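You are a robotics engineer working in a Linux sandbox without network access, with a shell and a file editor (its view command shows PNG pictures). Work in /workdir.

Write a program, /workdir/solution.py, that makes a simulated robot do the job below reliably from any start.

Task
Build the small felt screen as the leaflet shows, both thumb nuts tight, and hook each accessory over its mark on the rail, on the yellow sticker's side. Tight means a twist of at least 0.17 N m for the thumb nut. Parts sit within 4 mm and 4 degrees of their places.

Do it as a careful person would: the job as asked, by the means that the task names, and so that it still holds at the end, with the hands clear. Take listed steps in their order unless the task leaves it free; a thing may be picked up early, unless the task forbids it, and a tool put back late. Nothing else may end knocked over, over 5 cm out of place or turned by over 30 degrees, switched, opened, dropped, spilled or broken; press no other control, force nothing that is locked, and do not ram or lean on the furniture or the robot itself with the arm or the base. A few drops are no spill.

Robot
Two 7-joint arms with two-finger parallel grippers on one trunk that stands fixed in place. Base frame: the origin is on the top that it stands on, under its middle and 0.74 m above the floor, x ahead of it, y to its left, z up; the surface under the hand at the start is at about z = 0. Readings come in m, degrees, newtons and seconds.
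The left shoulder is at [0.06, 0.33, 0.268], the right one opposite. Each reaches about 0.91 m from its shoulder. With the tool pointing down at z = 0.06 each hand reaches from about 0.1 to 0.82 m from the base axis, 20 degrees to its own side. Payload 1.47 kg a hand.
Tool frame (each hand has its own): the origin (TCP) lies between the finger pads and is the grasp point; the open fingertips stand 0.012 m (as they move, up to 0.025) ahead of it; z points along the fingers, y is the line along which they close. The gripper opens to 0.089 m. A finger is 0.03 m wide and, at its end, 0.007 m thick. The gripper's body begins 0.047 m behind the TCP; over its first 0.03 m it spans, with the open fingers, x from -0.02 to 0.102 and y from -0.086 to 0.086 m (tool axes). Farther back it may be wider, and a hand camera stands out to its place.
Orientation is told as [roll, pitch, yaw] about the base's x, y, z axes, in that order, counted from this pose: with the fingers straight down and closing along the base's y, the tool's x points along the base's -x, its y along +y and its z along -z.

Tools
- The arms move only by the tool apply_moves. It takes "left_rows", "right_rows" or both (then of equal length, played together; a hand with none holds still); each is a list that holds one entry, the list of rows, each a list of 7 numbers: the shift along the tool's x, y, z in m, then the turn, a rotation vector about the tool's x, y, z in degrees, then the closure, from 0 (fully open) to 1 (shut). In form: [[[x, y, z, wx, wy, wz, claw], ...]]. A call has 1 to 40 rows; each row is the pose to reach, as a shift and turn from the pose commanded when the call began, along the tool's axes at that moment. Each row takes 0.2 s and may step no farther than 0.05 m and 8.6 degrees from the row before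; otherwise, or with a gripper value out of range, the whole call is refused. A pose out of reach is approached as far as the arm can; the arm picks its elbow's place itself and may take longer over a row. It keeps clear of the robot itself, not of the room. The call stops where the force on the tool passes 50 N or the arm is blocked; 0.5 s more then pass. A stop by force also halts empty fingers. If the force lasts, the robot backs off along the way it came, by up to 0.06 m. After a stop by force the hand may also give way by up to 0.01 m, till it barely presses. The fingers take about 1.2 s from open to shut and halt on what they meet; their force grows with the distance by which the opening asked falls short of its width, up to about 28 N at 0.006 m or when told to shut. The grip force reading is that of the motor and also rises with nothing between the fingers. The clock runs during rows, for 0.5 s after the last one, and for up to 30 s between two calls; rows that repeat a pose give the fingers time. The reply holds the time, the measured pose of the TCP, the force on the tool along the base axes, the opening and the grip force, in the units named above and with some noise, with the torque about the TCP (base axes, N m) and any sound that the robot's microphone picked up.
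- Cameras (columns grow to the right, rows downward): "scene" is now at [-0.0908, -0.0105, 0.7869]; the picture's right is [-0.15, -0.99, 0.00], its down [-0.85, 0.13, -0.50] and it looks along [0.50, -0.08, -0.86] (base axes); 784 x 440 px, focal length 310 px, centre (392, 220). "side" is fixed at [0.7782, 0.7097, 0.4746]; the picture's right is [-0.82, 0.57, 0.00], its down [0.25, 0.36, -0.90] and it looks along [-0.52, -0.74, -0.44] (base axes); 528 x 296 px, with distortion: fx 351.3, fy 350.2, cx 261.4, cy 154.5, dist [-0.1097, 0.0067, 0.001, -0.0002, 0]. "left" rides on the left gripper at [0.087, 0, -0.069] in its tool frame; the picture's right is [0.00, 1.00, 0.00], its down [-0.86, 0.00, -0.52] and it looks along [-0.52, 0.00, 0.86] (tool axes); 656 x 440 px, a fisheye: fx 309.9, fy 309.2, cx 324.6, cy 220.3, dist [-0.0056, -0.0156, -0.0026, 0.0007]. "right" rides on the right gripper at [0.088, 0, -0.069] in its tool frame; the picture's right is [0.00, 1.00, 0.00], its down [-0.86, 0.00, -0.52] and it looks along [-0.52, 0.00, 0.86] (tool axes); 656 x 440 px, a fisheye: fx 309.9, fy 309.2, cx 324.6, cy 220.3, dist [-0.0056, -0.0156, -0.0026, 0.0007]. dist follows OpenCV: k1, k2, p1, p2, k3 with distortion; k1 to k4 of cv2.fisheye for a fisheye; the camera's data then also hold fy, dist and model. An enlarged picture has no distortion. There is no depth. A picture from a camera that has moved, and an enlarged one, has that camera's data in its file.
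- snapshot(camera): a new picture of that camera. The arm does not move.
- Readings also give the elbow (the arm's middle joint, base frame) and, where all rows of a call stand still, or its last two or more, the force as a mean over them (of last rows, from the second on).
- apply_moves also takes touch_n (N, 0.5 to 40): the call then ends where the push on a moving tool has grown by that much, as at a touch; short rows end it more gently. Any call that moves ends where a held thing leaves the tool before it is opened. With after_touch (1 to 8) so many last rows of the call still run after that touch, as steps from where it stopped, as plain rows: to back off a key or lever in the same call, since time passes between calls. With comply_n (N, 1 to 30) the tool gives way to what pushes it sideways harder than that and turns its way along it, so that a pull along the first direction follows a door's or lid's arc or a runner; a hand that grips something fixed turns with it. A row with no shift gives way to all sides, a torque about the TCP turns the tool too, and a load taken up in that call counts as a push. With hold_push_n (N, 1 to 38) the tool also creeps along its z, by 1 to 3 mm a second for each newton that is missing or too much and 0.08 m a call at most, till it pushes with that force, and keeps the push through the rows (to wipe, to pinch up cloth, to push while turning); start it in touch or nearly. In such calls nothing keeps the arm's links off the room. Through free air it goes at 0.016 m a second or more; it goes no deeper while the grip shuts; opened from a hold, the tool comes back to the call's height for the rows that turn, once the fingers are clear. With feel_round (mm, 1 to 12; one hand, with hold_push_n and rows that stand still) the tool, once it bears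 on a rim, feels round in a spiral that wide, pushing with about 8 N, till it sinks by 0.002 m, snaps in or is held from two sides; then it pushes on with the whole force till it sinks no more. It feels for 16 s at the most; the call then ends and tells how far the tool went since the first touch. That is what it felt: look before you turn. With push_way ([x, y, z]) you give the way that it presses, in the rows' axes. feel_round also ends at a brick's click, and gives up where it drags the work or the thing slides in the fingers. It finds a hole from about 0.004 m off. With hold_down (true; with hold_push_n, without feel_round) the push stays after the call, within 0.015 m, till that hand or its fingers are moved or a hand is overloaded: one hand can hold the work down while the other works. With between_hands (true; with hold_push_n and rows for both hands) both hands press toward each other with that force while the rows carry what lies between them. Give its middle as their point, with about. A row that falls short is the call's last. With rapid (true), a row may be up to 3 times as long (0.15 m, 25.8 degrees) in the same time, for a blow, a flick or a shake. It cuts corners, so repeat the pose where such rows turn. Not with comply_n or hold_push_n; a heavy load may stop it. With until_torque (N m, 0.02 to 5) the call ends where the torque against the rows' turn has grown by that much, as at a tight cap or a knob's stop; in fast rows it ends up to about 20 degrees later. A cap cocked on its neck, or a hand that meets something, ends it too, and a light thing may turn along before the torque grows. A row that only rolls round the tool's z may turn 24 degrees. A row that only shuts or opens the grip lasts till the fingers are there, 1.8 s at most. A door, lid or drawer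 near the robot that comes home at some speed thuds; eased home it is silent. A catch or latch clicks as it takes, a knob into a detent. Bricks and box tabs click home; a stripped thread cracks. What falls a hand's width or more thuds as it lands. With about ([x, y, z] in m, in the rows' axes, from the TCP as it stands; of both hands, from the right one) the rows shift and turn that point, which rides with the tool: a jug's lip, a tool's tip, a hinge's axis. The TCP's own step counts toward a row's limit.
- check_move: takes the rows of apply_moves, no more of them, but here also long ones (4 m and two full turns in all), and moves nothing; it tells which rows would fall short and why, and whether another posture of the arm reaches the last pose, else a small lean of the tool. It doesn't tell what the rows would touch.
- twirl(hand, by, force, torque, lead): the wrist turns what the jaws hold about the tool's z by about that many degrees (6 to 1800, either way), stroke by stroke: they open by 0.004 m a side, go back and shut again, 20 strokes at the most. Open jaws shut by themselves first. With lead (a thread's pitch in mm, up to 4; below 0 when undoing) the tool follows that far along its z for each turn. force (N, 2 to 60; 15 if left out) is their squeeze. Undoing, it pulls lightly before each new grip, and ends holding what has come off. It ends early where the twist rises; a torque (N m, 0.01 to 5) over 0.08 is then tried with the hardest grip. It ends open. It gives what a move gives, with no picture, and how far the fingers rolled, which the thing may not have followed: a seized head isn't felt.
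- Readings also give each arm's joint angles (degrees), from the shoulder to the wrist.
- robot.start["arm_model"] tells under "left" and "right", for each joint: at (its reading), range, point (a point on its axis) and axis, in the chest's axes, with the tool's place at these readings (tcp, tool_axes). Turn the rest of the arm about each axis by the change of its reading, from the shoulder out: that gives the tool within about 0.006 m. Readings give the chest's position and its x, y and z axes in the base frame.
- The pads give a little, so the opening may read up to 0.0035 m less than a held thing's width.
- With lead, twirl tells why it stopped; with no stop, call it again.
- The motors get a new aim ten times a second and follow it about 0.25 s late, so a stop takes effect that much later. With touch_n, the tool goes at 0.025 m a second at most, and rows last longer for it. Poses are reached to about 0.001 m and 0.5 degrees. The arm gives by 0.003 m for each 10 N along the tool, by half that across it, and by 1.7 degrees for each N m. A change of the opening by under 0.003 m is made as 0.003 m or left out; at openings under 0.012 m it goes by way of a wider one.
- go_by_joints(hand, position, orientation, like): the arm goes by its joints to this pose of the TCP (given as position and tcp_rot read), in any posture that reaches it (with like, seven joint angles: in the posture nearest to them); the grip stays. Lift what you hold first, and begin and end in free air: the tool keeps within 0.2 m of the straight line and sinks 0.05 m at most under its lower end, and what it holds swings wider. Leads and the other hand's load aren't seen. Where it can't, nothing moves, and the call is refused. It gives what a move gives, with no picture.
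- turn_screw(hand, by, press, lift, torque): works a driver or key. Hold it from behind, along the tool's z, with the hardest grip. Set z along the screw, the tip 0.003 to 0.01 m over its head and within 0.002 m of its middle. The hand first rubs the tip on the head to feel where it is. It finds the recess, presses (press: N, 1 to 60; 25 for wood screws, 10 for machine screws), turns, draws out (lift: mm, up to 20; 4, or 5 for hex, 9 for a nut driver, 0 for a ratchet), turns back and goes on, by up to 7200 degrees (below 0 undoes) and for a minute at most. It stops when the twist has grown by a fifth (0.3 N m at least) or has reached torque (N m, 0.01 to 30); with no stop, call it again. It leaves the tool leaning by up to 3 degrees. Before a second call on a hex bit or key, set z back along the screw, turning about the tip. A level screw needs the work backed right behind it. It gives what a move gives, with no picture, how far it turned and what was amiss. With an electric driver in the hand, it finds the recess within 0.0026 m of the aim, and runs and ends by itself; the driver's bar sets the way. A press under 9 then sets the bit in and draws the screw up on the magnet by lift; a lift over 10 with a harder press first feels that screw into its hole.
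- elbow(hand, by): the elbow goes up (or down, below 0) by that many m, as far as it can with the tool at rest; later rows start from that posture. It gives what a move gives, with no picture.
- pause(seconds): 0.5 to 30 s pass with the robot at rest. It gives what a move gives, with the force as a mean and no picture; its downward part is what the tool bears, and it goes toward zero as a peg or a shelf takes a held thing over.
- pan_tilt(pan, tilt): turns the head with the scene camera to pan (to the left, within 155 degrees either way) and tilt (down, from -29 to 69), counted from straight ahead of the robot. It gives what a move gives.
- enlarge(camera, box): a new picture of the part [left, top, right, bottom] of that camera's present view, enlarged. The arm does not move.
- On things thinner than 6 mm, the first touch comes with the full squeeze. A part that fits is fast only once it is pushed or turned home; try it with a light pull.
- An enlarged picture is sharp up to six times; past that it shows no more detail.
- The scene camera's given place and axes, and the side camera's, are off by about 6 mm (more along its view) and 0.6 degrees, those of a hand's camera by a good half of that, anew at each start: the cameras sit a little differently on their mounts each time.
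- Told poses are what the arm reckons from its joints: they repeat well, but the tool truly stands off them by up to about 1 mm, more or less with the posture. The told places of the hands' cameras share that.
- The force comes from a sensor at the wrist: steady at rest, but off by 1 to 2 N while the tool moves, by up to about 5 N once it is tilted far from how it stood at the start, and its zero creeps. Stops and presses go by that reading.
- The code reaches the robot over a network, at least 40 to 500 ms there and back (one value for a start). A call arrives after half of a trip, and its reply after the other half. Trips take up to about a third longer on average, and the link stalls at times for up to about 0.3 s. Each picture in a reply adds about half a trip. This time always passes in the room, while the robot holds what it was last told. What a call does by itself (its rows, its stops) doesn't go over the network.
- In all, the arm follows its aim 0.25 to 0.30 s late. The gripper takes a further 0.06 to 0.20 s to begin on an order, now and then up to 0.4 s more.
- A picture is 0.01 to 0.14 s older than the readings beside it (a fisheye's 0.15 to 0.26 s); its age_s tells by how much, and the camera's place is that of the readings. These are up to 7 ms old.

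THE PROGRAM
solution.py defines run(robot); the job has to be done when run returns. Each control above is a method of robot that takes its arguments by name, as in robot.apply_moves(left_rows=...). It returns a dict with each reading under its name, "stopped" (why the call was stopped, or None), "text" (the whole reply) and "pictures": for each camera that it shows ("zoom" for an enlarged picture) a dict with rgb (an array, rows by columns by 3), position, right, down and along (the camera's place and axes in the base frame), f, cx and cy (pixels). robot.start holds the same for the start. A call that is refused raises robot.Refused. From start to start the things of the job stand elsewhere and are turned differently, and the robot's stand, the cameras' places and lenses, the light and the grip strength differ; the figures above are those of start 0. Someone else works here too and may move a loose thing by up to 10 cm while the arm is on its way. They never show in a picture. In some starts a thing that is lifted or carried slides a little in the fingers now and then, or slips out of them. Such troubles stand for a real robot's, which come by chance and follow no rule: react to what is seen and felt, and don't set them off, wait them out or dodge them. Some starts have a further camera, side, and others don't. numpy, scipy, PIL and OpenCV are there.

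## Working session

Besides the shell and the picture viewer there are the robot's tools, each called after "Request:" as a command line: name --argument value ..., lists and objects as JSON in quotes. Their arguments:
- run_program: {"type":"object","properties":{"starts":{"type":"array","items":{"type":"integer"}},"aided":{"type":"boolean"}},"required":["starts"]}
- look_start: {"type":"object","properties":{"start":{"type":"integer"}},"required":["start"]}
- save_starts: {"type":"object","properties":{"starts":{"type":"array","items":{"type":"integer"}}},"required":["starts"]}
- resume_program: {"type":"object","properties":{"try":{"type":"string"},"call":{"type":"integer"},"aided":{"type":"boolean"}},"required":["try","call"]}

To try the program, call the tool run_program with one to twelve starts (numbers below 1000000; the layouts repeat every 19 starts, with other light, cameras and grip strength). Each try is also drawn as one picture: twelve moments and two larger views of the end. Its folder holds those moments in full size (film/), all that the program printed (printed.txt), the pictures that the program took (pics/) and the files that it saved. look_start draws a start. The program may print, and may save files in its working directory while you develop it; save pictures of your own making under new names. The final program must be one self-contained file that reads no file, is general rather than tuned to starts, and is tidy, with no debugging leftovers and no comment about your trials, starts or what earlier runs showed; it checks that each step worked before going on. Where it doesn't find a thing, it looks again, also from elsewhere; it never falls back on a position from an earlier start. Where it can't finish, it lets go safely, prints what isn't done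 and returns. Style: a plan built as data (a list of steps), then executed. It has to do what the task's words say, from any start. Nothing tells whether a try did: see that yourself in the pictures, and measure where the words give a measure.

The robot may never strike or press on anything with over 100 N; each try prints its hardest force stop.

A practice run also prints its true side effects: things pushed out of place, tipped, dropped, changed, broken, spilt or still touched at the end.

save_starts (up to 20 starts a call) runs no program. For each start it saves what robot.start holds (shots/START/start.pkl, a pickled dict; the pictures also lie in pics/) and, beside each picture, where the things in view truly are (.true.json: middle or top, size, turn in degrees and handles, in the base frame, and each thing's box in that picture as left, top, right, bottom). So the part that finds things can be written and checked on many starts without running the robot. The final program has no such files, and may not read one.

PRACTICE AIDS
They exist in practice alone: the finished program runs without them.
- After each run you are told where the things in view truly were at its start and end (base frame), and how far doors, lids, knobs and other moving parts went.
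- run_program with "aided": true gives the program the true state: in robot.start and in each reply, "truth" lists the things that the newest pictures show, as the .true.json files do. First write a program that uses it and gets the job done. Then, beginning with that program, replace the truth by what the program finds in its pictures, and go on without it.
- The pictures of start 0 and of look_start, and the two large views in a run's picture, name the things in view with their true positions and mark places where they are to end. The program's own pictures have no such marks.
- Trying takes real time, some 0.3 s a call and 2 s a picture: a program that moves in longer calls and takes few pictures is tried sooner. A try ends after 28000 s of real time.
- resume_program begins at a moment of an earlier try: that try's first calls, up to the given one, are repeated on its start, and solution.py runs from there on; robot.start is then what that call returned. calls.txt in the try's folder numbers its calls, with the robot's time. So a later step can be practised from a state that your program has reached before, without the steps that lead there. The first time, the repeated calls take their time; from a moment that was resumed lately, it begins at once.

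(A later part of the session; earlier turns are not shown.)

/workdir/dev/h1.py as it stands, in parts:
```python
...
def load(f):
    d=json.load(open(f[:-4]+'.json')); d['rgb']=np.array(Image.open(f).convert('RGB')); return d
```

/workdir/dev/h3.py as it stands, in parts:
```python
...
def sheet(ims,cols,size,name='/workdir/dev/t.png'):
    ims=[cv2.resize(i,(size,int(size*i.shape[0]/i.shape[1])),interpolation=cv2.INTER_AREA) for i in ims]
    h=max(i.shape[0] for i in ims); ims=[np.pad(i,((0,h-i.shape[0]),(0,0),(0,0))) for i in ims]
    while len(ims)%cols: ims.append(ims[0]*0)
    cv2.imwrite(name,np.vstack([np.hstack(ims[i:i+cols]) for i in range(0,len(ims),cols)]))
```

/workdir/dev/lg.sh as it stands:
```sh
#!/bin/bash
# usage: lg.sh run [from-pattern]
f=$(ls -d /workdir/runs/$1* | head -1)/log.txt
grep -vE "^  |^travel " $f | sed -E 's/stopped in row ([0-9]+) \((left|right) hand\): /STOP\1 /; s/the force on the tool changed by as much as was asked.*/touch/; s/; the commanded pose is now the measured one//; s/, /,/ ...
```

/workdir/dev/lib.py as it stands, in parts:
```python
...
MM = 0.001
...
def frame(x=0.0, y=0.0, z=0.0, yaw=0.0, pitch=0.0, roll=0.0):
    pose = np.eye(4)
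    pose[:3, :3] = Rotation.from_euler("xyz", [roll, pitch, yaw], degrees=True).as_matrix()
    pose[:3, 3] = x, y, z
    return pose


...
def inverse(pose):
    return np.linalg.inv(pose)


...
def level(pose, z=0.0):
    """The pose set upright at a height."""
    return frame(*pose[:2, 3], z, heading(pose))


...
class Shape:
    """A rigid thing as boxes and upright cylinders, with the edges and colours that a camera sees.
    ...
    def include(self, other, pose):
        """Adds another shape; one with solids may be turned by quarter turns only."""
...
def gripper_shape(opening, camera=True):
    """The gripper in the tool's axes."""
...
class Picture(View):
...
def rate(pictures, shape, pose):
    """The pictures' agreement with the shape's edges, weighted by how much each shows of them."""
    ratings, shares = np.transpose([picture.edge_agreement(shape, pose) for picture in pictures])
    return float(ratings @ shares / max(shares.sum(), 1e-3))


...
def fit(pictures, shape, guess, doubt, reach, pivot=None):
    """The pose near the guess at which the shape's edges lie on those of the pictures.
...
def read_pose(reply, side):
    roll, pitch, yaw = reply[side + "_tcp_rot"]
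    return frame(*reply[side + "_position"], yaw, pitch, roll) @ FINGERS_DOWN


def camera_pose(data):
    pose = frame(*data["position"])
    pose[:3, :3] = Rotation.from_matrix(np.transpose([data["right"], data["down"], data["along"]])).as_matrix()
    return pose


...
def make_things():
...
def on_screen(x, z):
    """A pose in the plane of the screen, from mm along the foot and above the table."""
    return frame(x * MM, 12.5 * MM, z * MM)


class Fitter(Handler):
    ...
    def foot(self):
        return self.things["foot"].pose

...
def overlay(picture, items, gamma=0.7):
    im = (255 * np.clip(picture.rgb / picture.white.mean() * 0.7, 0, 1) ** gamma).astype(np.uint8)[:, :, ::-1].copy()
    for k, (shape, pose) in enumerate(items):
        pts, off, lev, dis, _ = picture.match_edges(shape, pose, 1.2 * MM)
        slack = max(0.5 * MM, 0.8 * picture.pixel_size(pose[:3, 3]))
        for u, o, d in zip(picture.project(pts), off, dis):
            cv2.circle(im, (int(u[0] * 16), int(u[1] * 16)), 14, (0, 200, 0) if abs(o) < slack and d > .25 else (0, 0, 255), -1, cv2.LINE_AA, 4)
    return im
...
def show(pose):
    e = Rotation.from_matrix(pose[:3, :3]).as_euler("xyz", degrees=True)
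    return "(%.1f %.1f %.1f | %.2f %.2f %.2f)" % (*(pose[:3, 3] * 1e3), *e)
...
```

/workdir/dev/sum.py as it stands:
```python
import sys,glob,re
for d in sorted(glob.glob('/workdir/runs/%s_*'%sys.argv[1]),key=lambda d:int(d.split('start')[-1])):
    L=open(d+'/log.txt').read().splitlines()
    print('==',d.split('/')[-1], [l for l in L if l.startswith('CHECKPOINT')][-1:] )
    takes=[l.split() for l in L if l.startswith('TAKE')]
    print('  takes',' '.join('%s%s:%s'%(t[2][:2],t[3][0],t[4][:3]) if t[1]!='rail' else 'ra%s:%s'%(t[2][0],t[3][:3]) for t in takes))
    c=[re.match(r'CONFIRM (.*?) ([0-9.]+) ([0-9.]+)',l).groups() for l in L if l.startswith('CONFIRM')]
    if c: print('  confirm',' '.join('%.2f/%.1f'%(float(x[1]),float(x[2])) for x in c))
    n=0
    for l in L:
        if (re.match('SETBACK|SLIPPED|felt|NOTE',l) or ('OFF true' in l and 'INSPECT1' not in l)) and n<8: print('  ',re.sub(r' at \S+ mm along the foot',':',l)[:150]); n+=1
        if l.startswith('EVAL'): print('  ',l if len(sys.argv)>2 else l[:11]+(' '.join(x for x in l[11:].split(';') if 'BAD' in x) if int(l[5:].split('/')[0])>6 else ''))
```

```bash
cd /workdir && python3 dev/sum.py 034 v; dev/lg.sh 034_start1 "TAKE first nut\|TAKE second nut" 190 | grep -v "^match\|^screen" | head -90; sed -n '640,690p' runs/033_start1/calls.txt | tr '\n' ';'
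```

```text
== 034_start1 ['CHECKPOINT step10 call 818']
  takes por:0.8 por:0.9 par:0.0 par:0.0 rar:0.5 nur:0.9 nur:0.9 por:1.7 cur:1.3 hor:1.6 dir:3.7
  confirm 0.88/0.1 0.81/0.3 0.80/0.2 0.90/1.6 0.96/0.3 0.98/0.1 0.88/0.1 0.75/1.2 0.66/0.3 0.58/0.9 0.72/0.8
   EVAL 9/11 post -0,1,0 y0 t1; post 1,1,0 y0 t1; grey -0,0,0 y0 t1; blue -0,0,0 y0 t1; rail 1,3,0 y1 t1; BAD cup 1,4,-0 y1 t3; BAD pocket 2,4,0 y1 t3; dish -1,3,-0 y1 t3; hook -1,4,-0 y1 t3; nut -0,2,0 y0 t1; nut 1,2,0 y0 t1
TAKE first nut right 0.91 (0.0 0.0 31.1 | 180.00 0.00 -60.00)
last look 0.9 (0.2 0.0 0.2 | 0.01 0.00 -0.00) true-est -0.6 -0.4 0.5 tilt 0/0.0
 TRUE thumb nut [344,-227,223,-177,0] call 613
hold 0.79 (0.2 0.7 0.1 | -0.01 0.04 0.00) sag 0.72 true-est -0.7 -0.1 0.1 tilt 0/0.2
site (0.1 -0.1 -0.0 | 0.05 -0.03 -0.01)
 TRUE thumb nut [344,-227,208,-178,0] call 616
hold 0.78 (0.1 -0.1 0.1 | -0.02 0.05 -0.00) sag 0.59 true-est -1.3 0.2 0.0 tilt 0/0.3
site (-0.3 -0.0 -0.0 | -0.01 0.01 -0.01)
home (-0.3 0.1 5.6 | -0.29 -0.06 0.14) [-1.2,0.8,0.2] True
twirl 1170.0 None (-0.3 -1.2 32.6 | -0.10 0.00 -150.77) 0.036
twirl 2060.0 None (-0.7 0.6 30.0 | -1.10 -0.10 -140.77) 0.036
twirl 2168.0 the twist at the wrist rose to the torque asked for (-0.3 0.2 29.5 | -0.20 -0.40 -31.77) 0.036
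 TRUE thumb nut [343,-228,190,158,0] call 629
CONFIRM first nut 0.98 0.0997 (0.1 0.1 -0.0 | 0.16 0.02 0.00)
CHECKPOINT step5 call 629
TAKE second nut right 0.91 (0.0 0.0 31.1 | 180.00 0.00 -60.00)
last look 0.91 (0.1 0.1 -0.0 | -0.00 0.00 0.00) true-est -0.5 -0.2 -0.0 tilt 0/0.0
 TRUE thumb nut [339,-528,221,-162,0] call 650
hold 0.79 (0.4 0.2 -0.0 | -0.00 0.01 -0.00) sag 0.29 true-est -1.0 -0.2 0.1 tilt 0/0.2
site (0.2 -0.6 0.0 | 0.04 0.00 0.00)
 TRUE thumb nut [340,-527,208,-162,0] call 653
hold 0.79 (0.1 -0.1 -0.0 | 0.00 -0.02 -0.00) sag 0.0906 true-est -0.5 -0.0 0.5 tilt 0/0.2
site (-0.1 -0.8 0.0 | -0.01 0.00 -0.00)
home (-0.2 -0.3 5.6 | 0.10 -0.18 -0.11) [-1.0,0.3,0.1] True
twirl 1210.0 None (-0.8 -0.7 32.9 | -0.60 0.20 169.49) 0.036
twirl 2140.0 None (0.6 0.7 30.7 | 0.20 0.40 139.39) 0.036
twirl 2177.0 the twist at the wrist rose to the torque asked for (-0.3 -0.4 31.3 | -0.50 0.30 -20.31) 0.036
 TRUE top rail [342,-378,172,90,0] call 666
 TRUE thumb nut [340,-527,190,179,0] call 666
CONFIRM second nut 0.88 0.13 (-0.0 0.1 -0.1 | 0.70 0.01 0.00)
CHECKPOINT step6 call 666
TAKE card pocket right 1.72 (0.0 0.0 69.0 | 180.00 0.00 -0.00)
last look 0.8 (-0.1 0.5 -0.3 | 0.01 -0.05 0.02) true-est -0.8 -0.0 -0.1 tilt 0/0.1
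 TRUE card pocket [320,-345,233,-91,0] call 686
hold 0.71 (-0.3 0.9 -0.0 | 0.04 0.22 -0.58) sag 0.53 true-est 0.5 -1.0 -0.4 tilt 0/0.3
site (0.1 0.1 0.2 | -0.13 0.00 0.06)
 TRUE card pocket [319,-346,188,-91,1] call 689
hold 0.68 (-0.1 -0.0 0.0 | -0.04 0.09 -0.19) sag 2.12 true-est 0.5 -0.3 0.2 tilt 1/0.2
site (0.0 0.1 -0.0 | -0.14 0.01 -0.02)
against [-1.89,0.09,-0.97]
home (0.1 1.1 -0.9 | -0.22 -0.06 -0.21) [-1.1,-0.1,0.4] True
 TRUE card pocket [329,-347,148,-90,3] call 698
CONFIRM card pocket 0.75 1.18 (1.0 0.5 -0.1 | 3.76 0.08 -0.32)
CHECKPOINT step7 call 698
TAKE pen cup right 1.34 (0.0 0.0 102.5 | 180.00 0.00 -0.00)
last look 0.71 (-0.1 0.2 0.0 | 0.02 -0.02 0.19) true-est 0.2 -0.8 0.6 tilt 0/0.1
 TRUE pen cup [315,-282,248,-91,0] call 721
hold 0.65 (-0.3 0.5 -0.1 | -0.04 0.13 -0.34) sag 0.61 true-est 0.6 -0.5 -0.3 tilt 0/0.3
site (-0.6 0.2 0.0 | -0.03 -0.02 0.13)
 TRUE pen cup [315,-282,178,-91,0] call 725
hold 0.68 (-0.1 -0.0 -0.1 | -0.07 0.01 -0.06) sag 0.23 true-est 0.7 -0.8 0.2 tilt 0/0.4
site (-0.8 0.1 0.1 | -0.06 -0.02 0.20)
against [-1.57,0.02,-0.66]
home (-0.4 0.8 -1.4 | 0.11 -0.04 -0.01) [-1.4,-0.1,0.6] True
 TRUE pen cup [325,-282,135,-90,3] call 734
CONFIRM pen cup 0.66 0.29 (-0.0 0.3 -0.2 | 3.52 0.05 -0.21)
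CHECKPOINT step8 call 734
TAKE headset hook right 1.69 (0.0 0.0 74.0 | 180.00 0.00 180.00)
last look 0.75 (-0.0 -0.3 -0.1 | 0.02 0.00 -0.13) true-est 0.5 0.4 0.5 tilt 0/0.1
 TRUE headset hook [308,-474,237,-92,0] call 757
hold 0.67 (0.0 -0.1 0.0 | -0.13 0.01 -0.35) sag 0.37 true-est 0.6 -0.1 -0.4 tilt 0/0.1
site (-0.1 0.7 0.2 | -0.10 -0.01 0.20)
 TRUE headset hook [311,-473,186,-91,0] call 761
hold 0.69 (0.2 -0.2 -0.0 | 0.01 -0.01 -0.20) sag 0.13 true-est -0.1 -0.2 0.2 tilt 0/0.1
site (-0.5 0.6 0.4 | 0.06 -0.03 0.19)
against [-2.07,0.12,-0.03]
home (-0.7 0.5 -0.2 | -0.20 -0.02 -0.09) [-1.6,-0.1,0.9] True
 TRUE top rail [344,-378,172,90,1] call 770
 TRUE headset hook [320,-472,145,-90,3] call 770
 TRUE thumb nut [345,-228,190,158,1] call 770
CONFIRM headset hook 0.58 0.95 (-0.8 0.5 0.2 | -0.26 -0.23 -0.70)
CHECKPOINT step9 call 770
TAKE clip dish right 3.77 (-5.2 0.0 58.6 | 180.00 28.00 180.00)
last look 0.86 (0.0 -0.1 -0.2 | 0.14 0.03 -0.03) true-est -0.4 0.3 0.8 tilt 0/0.3
 TRUE clip dish [310,-409,226,-91,0] call 806
hold 0.65 (0.4 -0.5 0.2 | 0.08 -0.03 -0.07) sag 0.33 true-est 0.5 -0.2 0.2 tilt 0/0.3
site (-0.1 0.3 0.1 | 0.04 -0.02 0.21)
 TRUE clip dish [312,-408,196,-90,0] call 809
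hold 0.79 (-0.0 -0.0 -0.0 | 0.10 0.05 -0.02) sag 0.56 true-est -0.3 0.4 0.8 tilt 0/0.3
site (-0.1 0.2 0.1 | 0.02 -0.03 -0.02)
against [-3.01,0.8,0.26]
home (-0.3 0.7 -0.4 | -0.09 0.19 0.15) [-2.1,0.4,0.9] True
 TRUE clip dish [321,-408,155,-90,3] call 818
 TRUE thumb nut [342,-527,190,179,1] call 818
CONFIRM clip dish 0.72 0.79 (-0.5 0.6 -0.1 | 2.91 0.03 0.01)
CHECKPOINT step10 call 818
EVAL 9/11 post -0,1,0 y0 t1; post 1,1,0 y0 t1; grey -0,0,0 y0 t1; blue -0,0,0 y0 t1; rail 1,3,0 y1 t1; BAD cup 1,4,-0 y1 t3; BAD pocket 2,4,0 y1 t3; dish -1,3,-0 y1 t3; hook -1,4,-0 y1 t3; n
640 1358.9 s apply_moves;641 1360.0 s apply_moves;642 1360.1 s enlarge;643 1360.3 s snapshot;644 1363.5 s apply_moves;645 1365.7 s apply_moves;646 1367.2 s apply_moves;647 1368.7 s apply_moves;648 1370.9 s apply_moves;649 1373.7 s apply_moves;650 1375.1 s apply_moves;651 1376.8 s apply_moves;652 1378.2 s apply_moves;653 1379.7 s apply_moves;654 1383.6 s apply_moves;655 1384.7 s apply_moves;656 1386.1 s apply_moves;657 1387.2 s apply_moves;658 1388.2 s apply_moves;659 1388.3 s enlarge;660 1388.5 s snapshot;661 1392.7 s apply_moves;662 1393.8 s apply_moves;663 1394.8 s apply_moves;664 1395.0 s enlarge;665 1395.1 s snapshot;666 1398.5 s apply_moves;667 1400.8 s apply_moves;668 1402.3 s apply_moves;669 1403.7 s apply_moves;670 1406.0 s apply_moves;671 1407.5 s apply_moves;672 1408.9 s apply_moves;673 1411.4 s apply_moves;674 1412.9 s apply_moves;675 1414.4 s apply_moves;676 1418.3 s apply_moves;677 1419.8 s go_by_joints;678 1422.4 s go_by_joints;679 1424.9 s go_by_joints;680 1426.4 s go_by_joints;681 1427.5 s apply_moves;682 1427.6 s snapshot;683 1430.0 s apply_moves;684 1433.5 s apply_moves;685 1435.2 s apply_moves;686 1438.0 s apply_moves;687 1439.1 s go_by_joints;688 1441.7 s go_by_joints;689 1444.4 s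 go_by_joints;690 1445.4 s apply_moves;
```

```bash
cd /workdir && ls runs/033_start1/pics/*.png | tail -42 | xargs -n1 basename | tr '\n' ' '; cat dev/mont.py
```

```text
758_zoom.png 763_zoom.png 766_zoom.png 777_zoom.png 778_right.png 780_zoom.png 781_right.png 796_zoom.png 797_right.png 799_zoom.png 800_right.png 817_right.png 826_right.png 830_zoom.png 834_zoom.png 839_zoom.png 842_zoom.png 853_zoom.png 854_right.png 856_zoom.png 857_right.png 871_zoom.png 872_right.png 874_zoom.png 875_right.png 893_right.png 901_right.png 904_zoom.png 908_zoom.png 912_zoom.png 916_zoom.png 924_right.png 935_right.png 939_zoom.png 943_zoom.png 955_zoom.png 959_zoom.png 969_zoom.png 970_left.png 974_zoom.png 975_left.png 994_left.png import cv2,numpy as np,glob,sys
pat,a,b,cols,size=sys.argv[1],int(sys.argv[2]),int(sys.argv[3]),int(sys.argv[4]),int(sys.argv[5])
g=float(sys.argv[6]) if len(sys.argv)>6 else 1
f=sorted(glob.glob(pat))[a:b]
ims=[]
for x in f:
    im=cv2.imread(x); im=cv2.resize(im,(size,int(size*im.shape[0]/im.shape[1])),interpolation=cv2.INTER_AREA if size<im.shape[1] else cv2.INTER_CUBIC)
    im=(255*(im/255.)**g).astype(np.uint8)
    cv2.putText(im,x.split('/')[-1][:-4],(3,14),0,0.5,(0,255,255),1); ims.append(im)
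h=max(i.shape[0] for i in ims); ims=[np.pad(i,((0,h-i.shape[0]),(0,0),(0,0))) for i in ims]
while len(ims)%cols: ims.append(ims[0]*0)
cv2.imwrite('/workdir/dev/t.png',np.vstack([np.hstack(ims[i:i+cols]) for i in range(0,len(ims),cols)]))
```

```bash
cd /workdir && ls -la --time-style=full-iso runs/033_start1/pics/*.png | awk '{print $7,$9}' | sed 's#runs/033_start1/pics/##' | awk '{print substr($1,1,8),$2}' | sed -n '88,125p' | tr '\n' ';'; ls -ld runs/033_start1/pics; python3 dev/mont.py 'runs/033_start1/pics/6[3-9]*.png' 0 8 4 400 0.7
```

```text
00:00:00 601_zoom.png;00:00:00 602_right.png;00:00:00 605_zoom.png;00:00:00 606_right.png;00:00:00 609_right.png;00:00:00 622_zoom.png;00:00:00 627_zoom.png;00:00:00 633_zoom.png;00:00:00 644_zoom.png;00:00:00 645_right.png;00:00:00 648_zoom.png;00:00:00 649_right.png;00:00:00 654_right.png;00:00:00 657_right.png;00:00:00 661_right.png;00:00:00 674_zoom.png;00:00:00 680_zoom.png;00:00:00 683_zoom.png;00:00:00 695_zoom.png;00:00:00 696_right.png;00:00:00 700_zoom.png;00:00:00 701_right.png;00:00:00 717_zoom.png;00:00:00 718_right.png;00:00:00 722_zoom.png;00:00:00 723_right.png;00:00:00 741_right.png;00:00:00 750_right.png;00:00:00 753_zoom.png;00:00:00 758_zoom.png;00:00:00 763_zoom.png;00:00:00 766_zoom.png;00:00:00 777_zoom.png;00:00:00 778_right.png;00:00:00 780_zoom.png;00:00:00 781_right.png;00:00:00 796_zoom.png;00:00:00 797_right.png;drwxr-xr-x 2 agent agent 12288 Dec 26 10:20 runs/033_start1/pics
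```

View /workdir/dev/t.png

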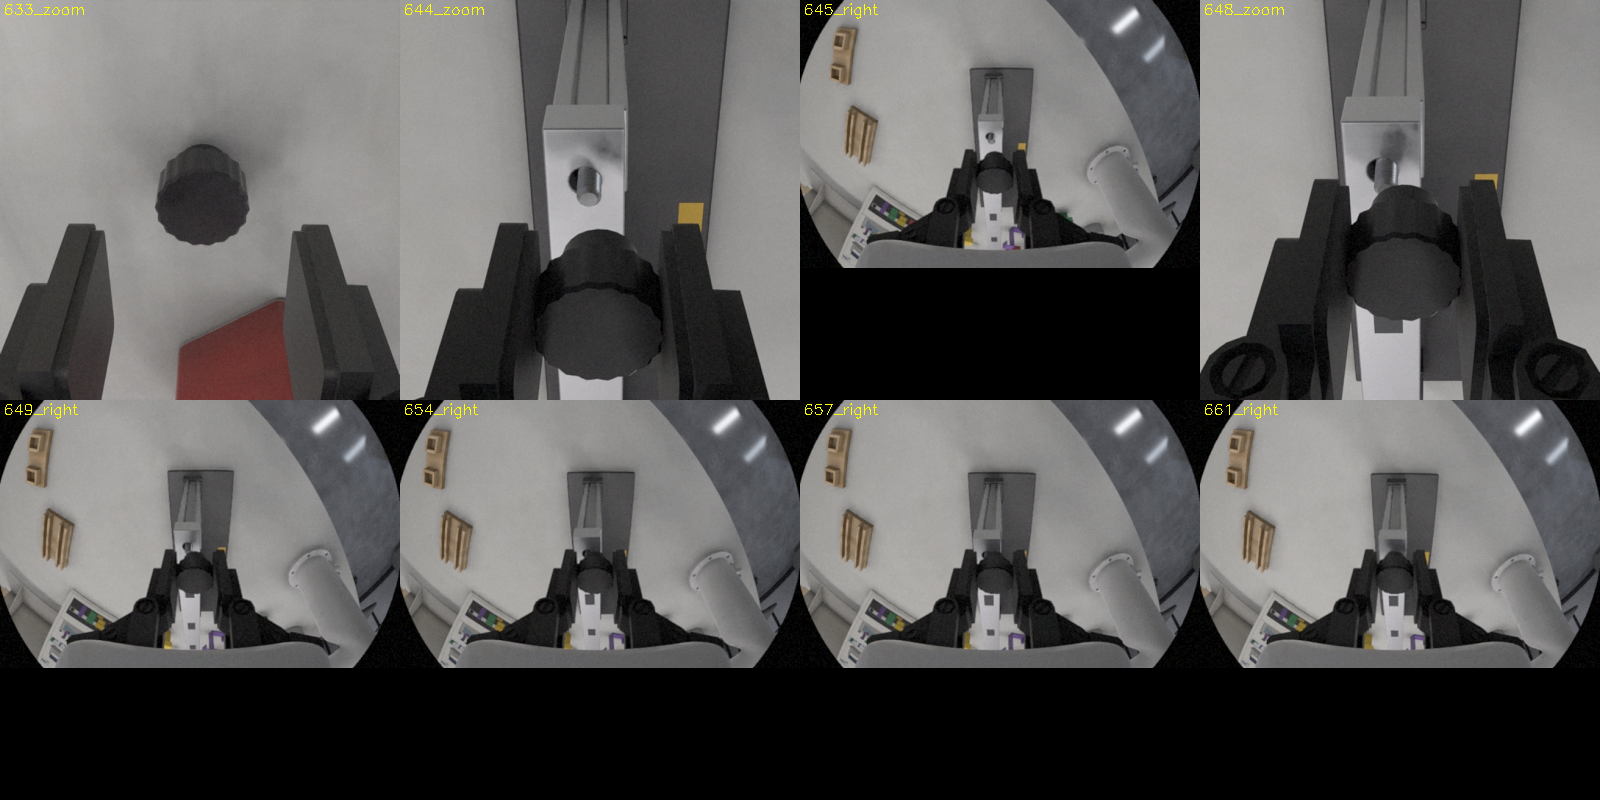

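```bash
cd /workdir && python3 - <<'E'
import cv2,numpy as np
n=['601_zoom','605_zoom','622_zoom','674_zoom','695_zoom','700_zoom','717_zoom','722_zoom']
ims=[]
for x in n:
    im=cv2.imread('runs/033_start1/pics/%s.png'%x); im=cv2.resize(im,(400,400),interpolation=cv2.INTER_AREA); im=(255*(im/255.)**.7).astype(np.uint8)
    cv2.putText(im,x,(3,14),0,.5,(0,255,255)); ims.append(im)
cv2.imwrite('dev/t.png',np.vstack([np.hstack(ims[:4]),np.hstack(ims[4:])]))
E
```

```text
(no output)
```

View /workdir/dev/t.png

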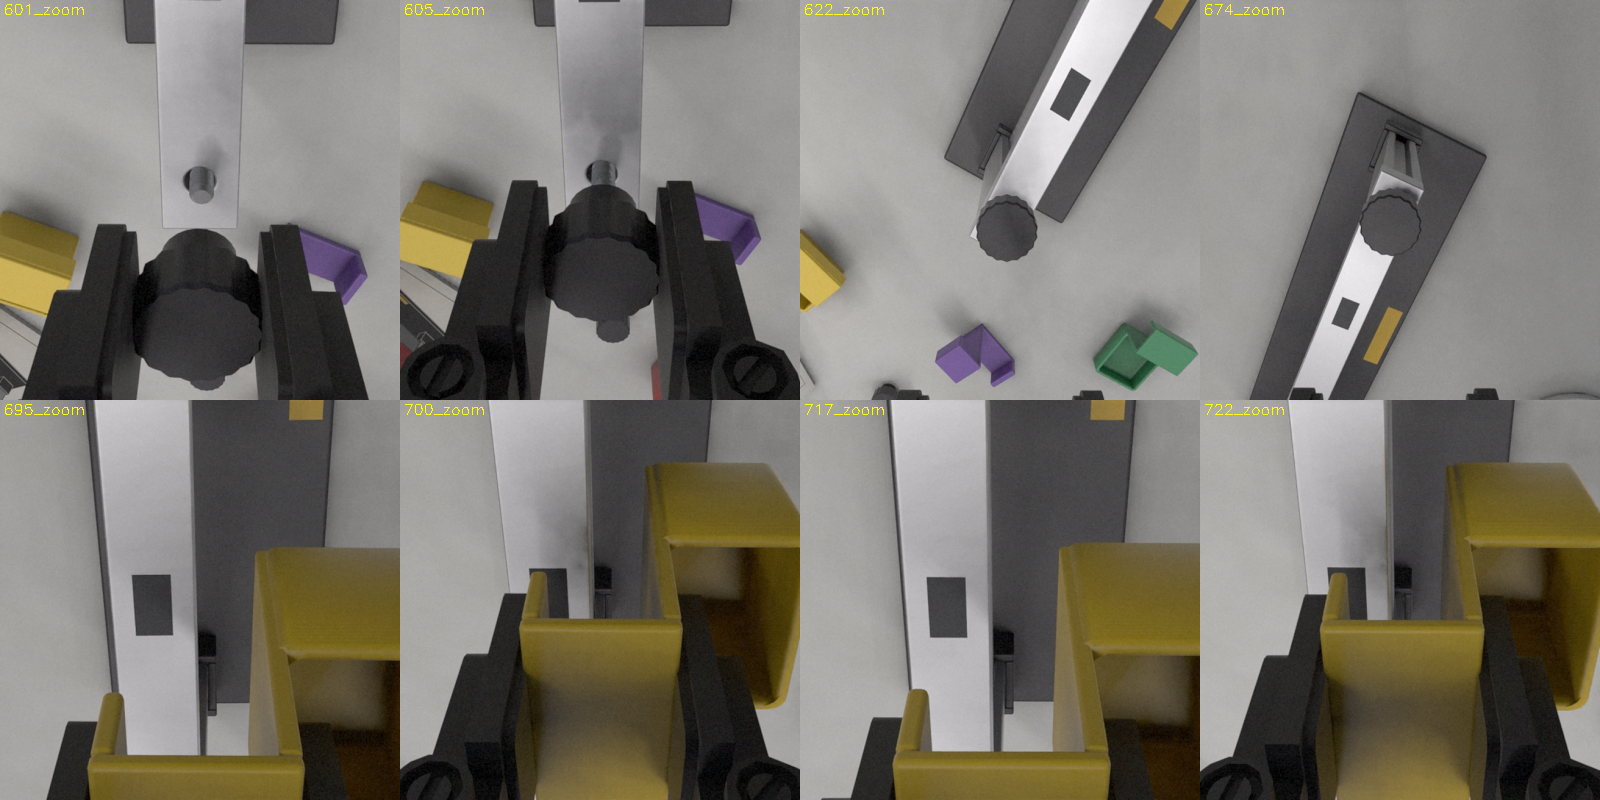

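```bash
cd /workdir && cat runs/033_start1/pics/695_zoom.json; echo; cat dev/h3.py; sed -n 1,200p dev/mock.py
```

```text
{"position": [0.3286, -0.43, 0.3396], "right": [-0.9996, 0.029, -0.0017], "down": [0.0241, 0.8593, 0.511], "along": [0.0163, 0.5107, -0.8597], "f": 1269.1, "cx": 346.6, "cy": 423.4, "age_s": 0.181}
import sys,pickle,glob; sys.path.insert(0,'/workdir/dev')
import lib
from lib import *
lib.log=lambda *a,**k:None
def unstash(f):
    out=[]
    with open(f,'rb') as h:
        while True:
            try: d=pickle.load(h)
            except EOFError: return out
            hand=[(gripper_shape(round(d.get('width',.0888),3),camera=False),d['hand'])]
            d['pic']=Picture(d['data'],d['eye'],lambda hand=hand:hand); out.append(d)
def sheet(ims,cols,size,name='/workdir/dev/t.png'):
    ims=[cv2.resize(i,(size,int(size*i.shape[0]/i.shape[1])),interpolation=cv2.INTER_AREA) for i in ims]
    h=max(i.shape[0] for i in ims); ims=[np.pad(i,((0,h-i.shape[0]),(0,0),(0,0))) for i in ims]
    while len(ims)%cols: ims.append(ims[0]*0)
    cv2.imwrite(name,np.vstack([np.hstack(ims[i:i+cols]) for i in range(0,len(ims),cols)]))
"""kinematic mock: plans the whole job on the true poses, no vision"""
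import sys,pickle,json,glob,time,os; sys.path.insert(0,'/workdir/dev')
import lib
from lib import *
LOG=[]
def mlog(*a,level=1): LOG.append(' '.join(str(np.round(x,3).tolist() if isinstance(x,(np.ndarray,float)) else x) for x in a))
lib.log=mlog; lib.dump=lambda *a:None; lib.print=lambda *a:None
lib.fit=lambda pictures,shape,guess,*a,**k:guess
lib.rate=lib.likeness=lambda *a:1.0
class Fake:
    class Refused(Exception): pass
    def __init__(s,start):
        s.start=start; s.ch={k:Chain(start,k) for k in('left','right')}
        s.j={k:np.array(start[k+'_joint angles'],float) for k in s.ch}; s.w={k:.0888 for k in s.ch}; s.n=0; s.b=None; s.path=0
    def reply(s,stopped=None):
        s.n+=1; r={'stopped':stopped,'fingers rolled':2100}
        for k in s.ch:
            p=s.ch[k].tool_poses(s.j[k])[0]
            r.update({k+'_position':p[:3,3],k+'_tcp_rot':Rotation.from_matrix((p@FINGERS_DOWN)[:3,:3]).as_euler('xyz',degrees=True),k+'_joint angles':s.j[k],k+'_force':[0,0,0],k+'_torque':[0,0,0],k+'_width':s.w[k]})
        return r
    def track(s,k,pose):
        c=s.ch[k]; j=s.j[k].copy()
        for _ in range(4):
            links=c.links(j)[0]; tool=links[6]@c.tool
            ax=np.einsum('jab,jb->ja',links[:,:3,:3],c.axes); pt=np.einsum('jab,jb->ja',links[:,:3,:3],c.points)+links[:,:3,3]
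            e=np.r_[pose[:3,3]-tool[:3,3],.2*Rotation.from_matrix(pose[:3,:3]@tool[:3,:3].T).as_rotvec()]
            J=np.c_[np.cross(ax,tool[:3,3]-pt),.2*ax].T
            j=np.clip(j+np.degrees(J.T@np.linalg.solve(J@J.T+1e-6*np.eye(6),e)),c.limits[:,0],c.limits[:,1])
        s.j[k]=j
    def apply_moves(s,**kw):
        k='left' if 'left_rows' in kw else 'right'; rows=kw[k+'_rows'][0]; p0=s.ch[k].tool_poses(s.j[k])[0]
        caller=sys._getframe(4).f_code.co_name
        touch=caller in('level_on','press_home','set_down') and kw.get('touch_n') and sys._getframe(3).f_locals.get('rest')==0
        arm=next(a for a in s.b.arms if a.side==k)
        for r in rows[::3]+rows[-1:]: s.track(k,arm.aim@nudge(np.r_[r[:3],np.radians(r[3:6])]))
        if touch: s.track(k,raised(s.ch[k].tool_poses(s.j[k])[0],4*MM))
        s.w[k]=(s.w[k] if arm.load else s.b.choice.grip.width) if rows[-1][6]==1 else (1-rows[-1][6])*.0888
        return s.reply('touch' if touch else None)
    def go_by_joints(s,hand,like,**k): s.j[hand]=np.array(like); return s.reply()
    def check_move(s,**kw):
        k='left' if 'left_rows' in kw else 'right'; r=kw[k+'_rows'][0][-1]; arm=next(a for a in s.b.arms if a.side==k)
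        p=arm.aim@nudge(np.r_[r[:3],np.radians(r[3:6])]); s.asked=getattr(s,'asked',0)+1
        return {'text':'every row is in reach' if min(lengths((p[:3,3]-c.shoulder)[:2]) for c in s.ch.values())>.107 else 'no'}
    def twirl(s,hand,**k): s.w[hand]=.036; return s.reply('rose to the torque')
Arm.photograph=lambda *a,**k:None
class Dry(Builder):
    def best_match(s,pictures,shape,guess,*a,**k): return 1.0,guess
    def grasp(s,arm,thing,grip): s.choice=Choice(grip=grip); Builder.grasp(arm,thing,grip)
    def inspect(s,group,guess,rests,distance): s.set_group(group,guess); return True
def layout(n):
    start=pickle.load(open('/workdir/shots/%d/start.pkl'%n,'rb')); T=[]
    for f in glob.glob('/workdir/shots/%d/pics/*.true.json'%n):
        for t in json.load(open(f))['things']:
            if not any(t['name']==o['name'] and t['centre']==o['centre'] for o in T): T.append(t)
    r=Fake(start); b=r.b=Dry(r)
    foot=next(t for t in T if t['name']=='screen foot')
    for t in sorted(T,key=lambda t:lengths(np.array(t['centre'][:2])-(.4,0))):
        name={'screen foot':'foot','grooved post':'post','grey felt panel':'grey panel','blue felt panel':'blue panel','top rail':'rail','thumb nut':'nut'}.get(t['name'],t['name'])
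        th=next((x for x in b.things.values() if x.name.endswith(name) and x.pose is None),None)
        if th is None: continue
        c=th.shape.corners(); mid=(c.min(0)+c.max(0))/2*(1,1,0)
        th.pose=frame(*t['centre'][:2],.012 if name in('post','grey panel','blue panel') else 0,t['yaw']+90*(name=='panel holder'))@frame(*-mid)
    for a in b.arms: a.rise(SAFE_HEIGHT-a.pose[2,3],20*MM)
    return b
def one(n,prepare=None):
    LOG.clear(); t=time.process_time(); b=layout(n); done=0
    miss=[k for k,x in b.things.items() if x.pose is None]
    for k,step in enumerate(PLAN):
        if prepare: prepare(b,k,step)
        if not b.perform(step): break
        done+=1
    takes=[l.split() for l in LOG if l.startswith('TAKE')]
    out='%2d %s %3.0fs %s '%(n,'ok' if done==11 else 'FAIL %d'%done,time.process_time()-t,miss or getattr(b.robot,'asked',0))+' '.join('%s%s:%s'%(t[2][:2],t[3][0],t[4][:3]) if t[1]!='rail' else 'ra%s:%s'%(t[2][0],t[3][:3]) for t in takes)
    out+=''.join('\n      '+l[:120] for l in [l for l in LOG if l.startswith('SETBACK')][:3])
    open('/tmp/mock_%d.txt'%n,'w').write('\n'.join(LOG))
    return out
if __name__=='__main__':
    from multiprocessing import Pool
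    os.chdir('/tmp')
    for o in Pool(2).imap(one,[int(x) for x in sys.argv[1:]] or range(19)): print(o,flush=True)
```

```bash
cd /workdir/dev && cat >> h3.py <<'E'
import json
def saved(run,name,ck,width=.03,extra=lambda hand:[]):
    """a picture that a run saved, with the calibrated mount of a checkpoint of the same start"""
    side=0 if len(name.split('_'))<3 and not name.endswith('left') else 1
    data=json.load(open('/workdir/runs/%s/pics/%s.json'%(run,name))); data['rgb']=cv2.imread('/workdir/runs/%s/pics/%s.png'%(run,name))[:,:,::-1]
    s=('right','left')[side]; told=inverse(read_pose(ck['start'],s))@camera_pose(ck['start']['pictures'][s])
    hand=camera_pose(data)@inverse(told)
    p=Picture(data,hand@ck['arms'][side]['mount'],lambda:[(gripper_shape(width,camera=False),hand)]+extra(hand)); p.hand=hand
    return p
E
cat > h4.py <<'E'
from h3 import *
ck=pickle.load(open('/workdir/runs/034_start1/ck_step6.pkl','rb'))
T=make_things(); foot=level(ck['things']['foot']); built=next(g for g in ck['groups'] if 'foot' in g)
def shape_of(names):
    s=Shape()
    for n in names: s.include(T[n].shape,built[n])
    return s
print(show(foot),list(built))
names=list(built)
ims=[]
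for pics,upto,pivot in ((['601_zoom','602_right'],6,on_screen(-150,188)),(['622_zoom'],7,on_screen(-150,179)),(['644_zoom','645_right'],7,on_screen(150,188)),(['648_zoom','649_right'],7,on_screen(150,188)),(['674_zoom'],8,on_screen(150,179)),(['695_zoom','696_right'],8,on_screen(-32,179))):
    P=[saved('033_start1',n,ck) for n in pics]; sh=shape_of(names[:upto]); out=[]
    for dy in (-6,-4,-2,0,2,4,6):
        g=foot@frame(y=dy*MM)
        pose=fit(P,sh,g,(2,2,.6,.08,.08,.2),3*MM,g@pivot); d=inverse(foot@pivot)@pose@pivot
        out.append('%.2f:%.1f,%.1f'%(rate(P,sh,pose),*(d[:2,3]*1e3)))
        if dy==0: ims.append(overlay(P[0],[(sh,pose)]))
    print(pics[0],' '.join(out))
sheet(ims,3,520)
E
python3 -W ignore h4.py
```

```text
(330.0 -377.2 0.0 | 0.00 0.00 -90.90) ['foot', 'second post', 'first post', 'grey panel', 'blue panel', 'rail', 'first nut', 'second nut']
601_zoom 0.36:-0.1,-7.1 0.90:-0.1,-1.5 0.90:-0.1,-1.4 0.90:-0.1,-1.4 0.33:-0.0,1.4 0.32:0.0,4.6 0.31:-0.1,5.3
622_zoom 0.31:0.6,-6.2 0.76:0.6,-2.4 0.77:0.6,-2.3 0.78:0.7,-2.2 0.37:0.6,1.7 0.31:0.6,3.2 0.28:0.6,5.3
644_zoom 0.39:0.8,-5.6 0.41:0.8,-4.9 0.71:0.9,-0.3 0.71:0.9,-0.2 0.72:0.9,0.2 0.38:0.9,4.3 0.31:1.0,5.7
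648_zoom 0.47:1.0,-5.1 0.47:0.9,-5.0 0.67:1.0,-0.4 0.72:1.0,-0.2 0.75:1.0,0.2 0.41:0.9,4.2 0.29:0.9,5.7
674_zoom 0.46:0.7,-4.9 0.46:0.8,-4.7 0.78:0.7,-0.3 0.84:0.7,0.1 0.82:0.7,0.3 0.37:0.6,3.7 0.29:0.6,5.9
695_zoom 0.31:0.7,-5.5 0.32:0.6,-5.1 0.61:0.6,-0.4 0.61:0.6,-0.4 0.25:0.5,2.0 0.24:0.5,4.5 0.22:0.5,5.2
```

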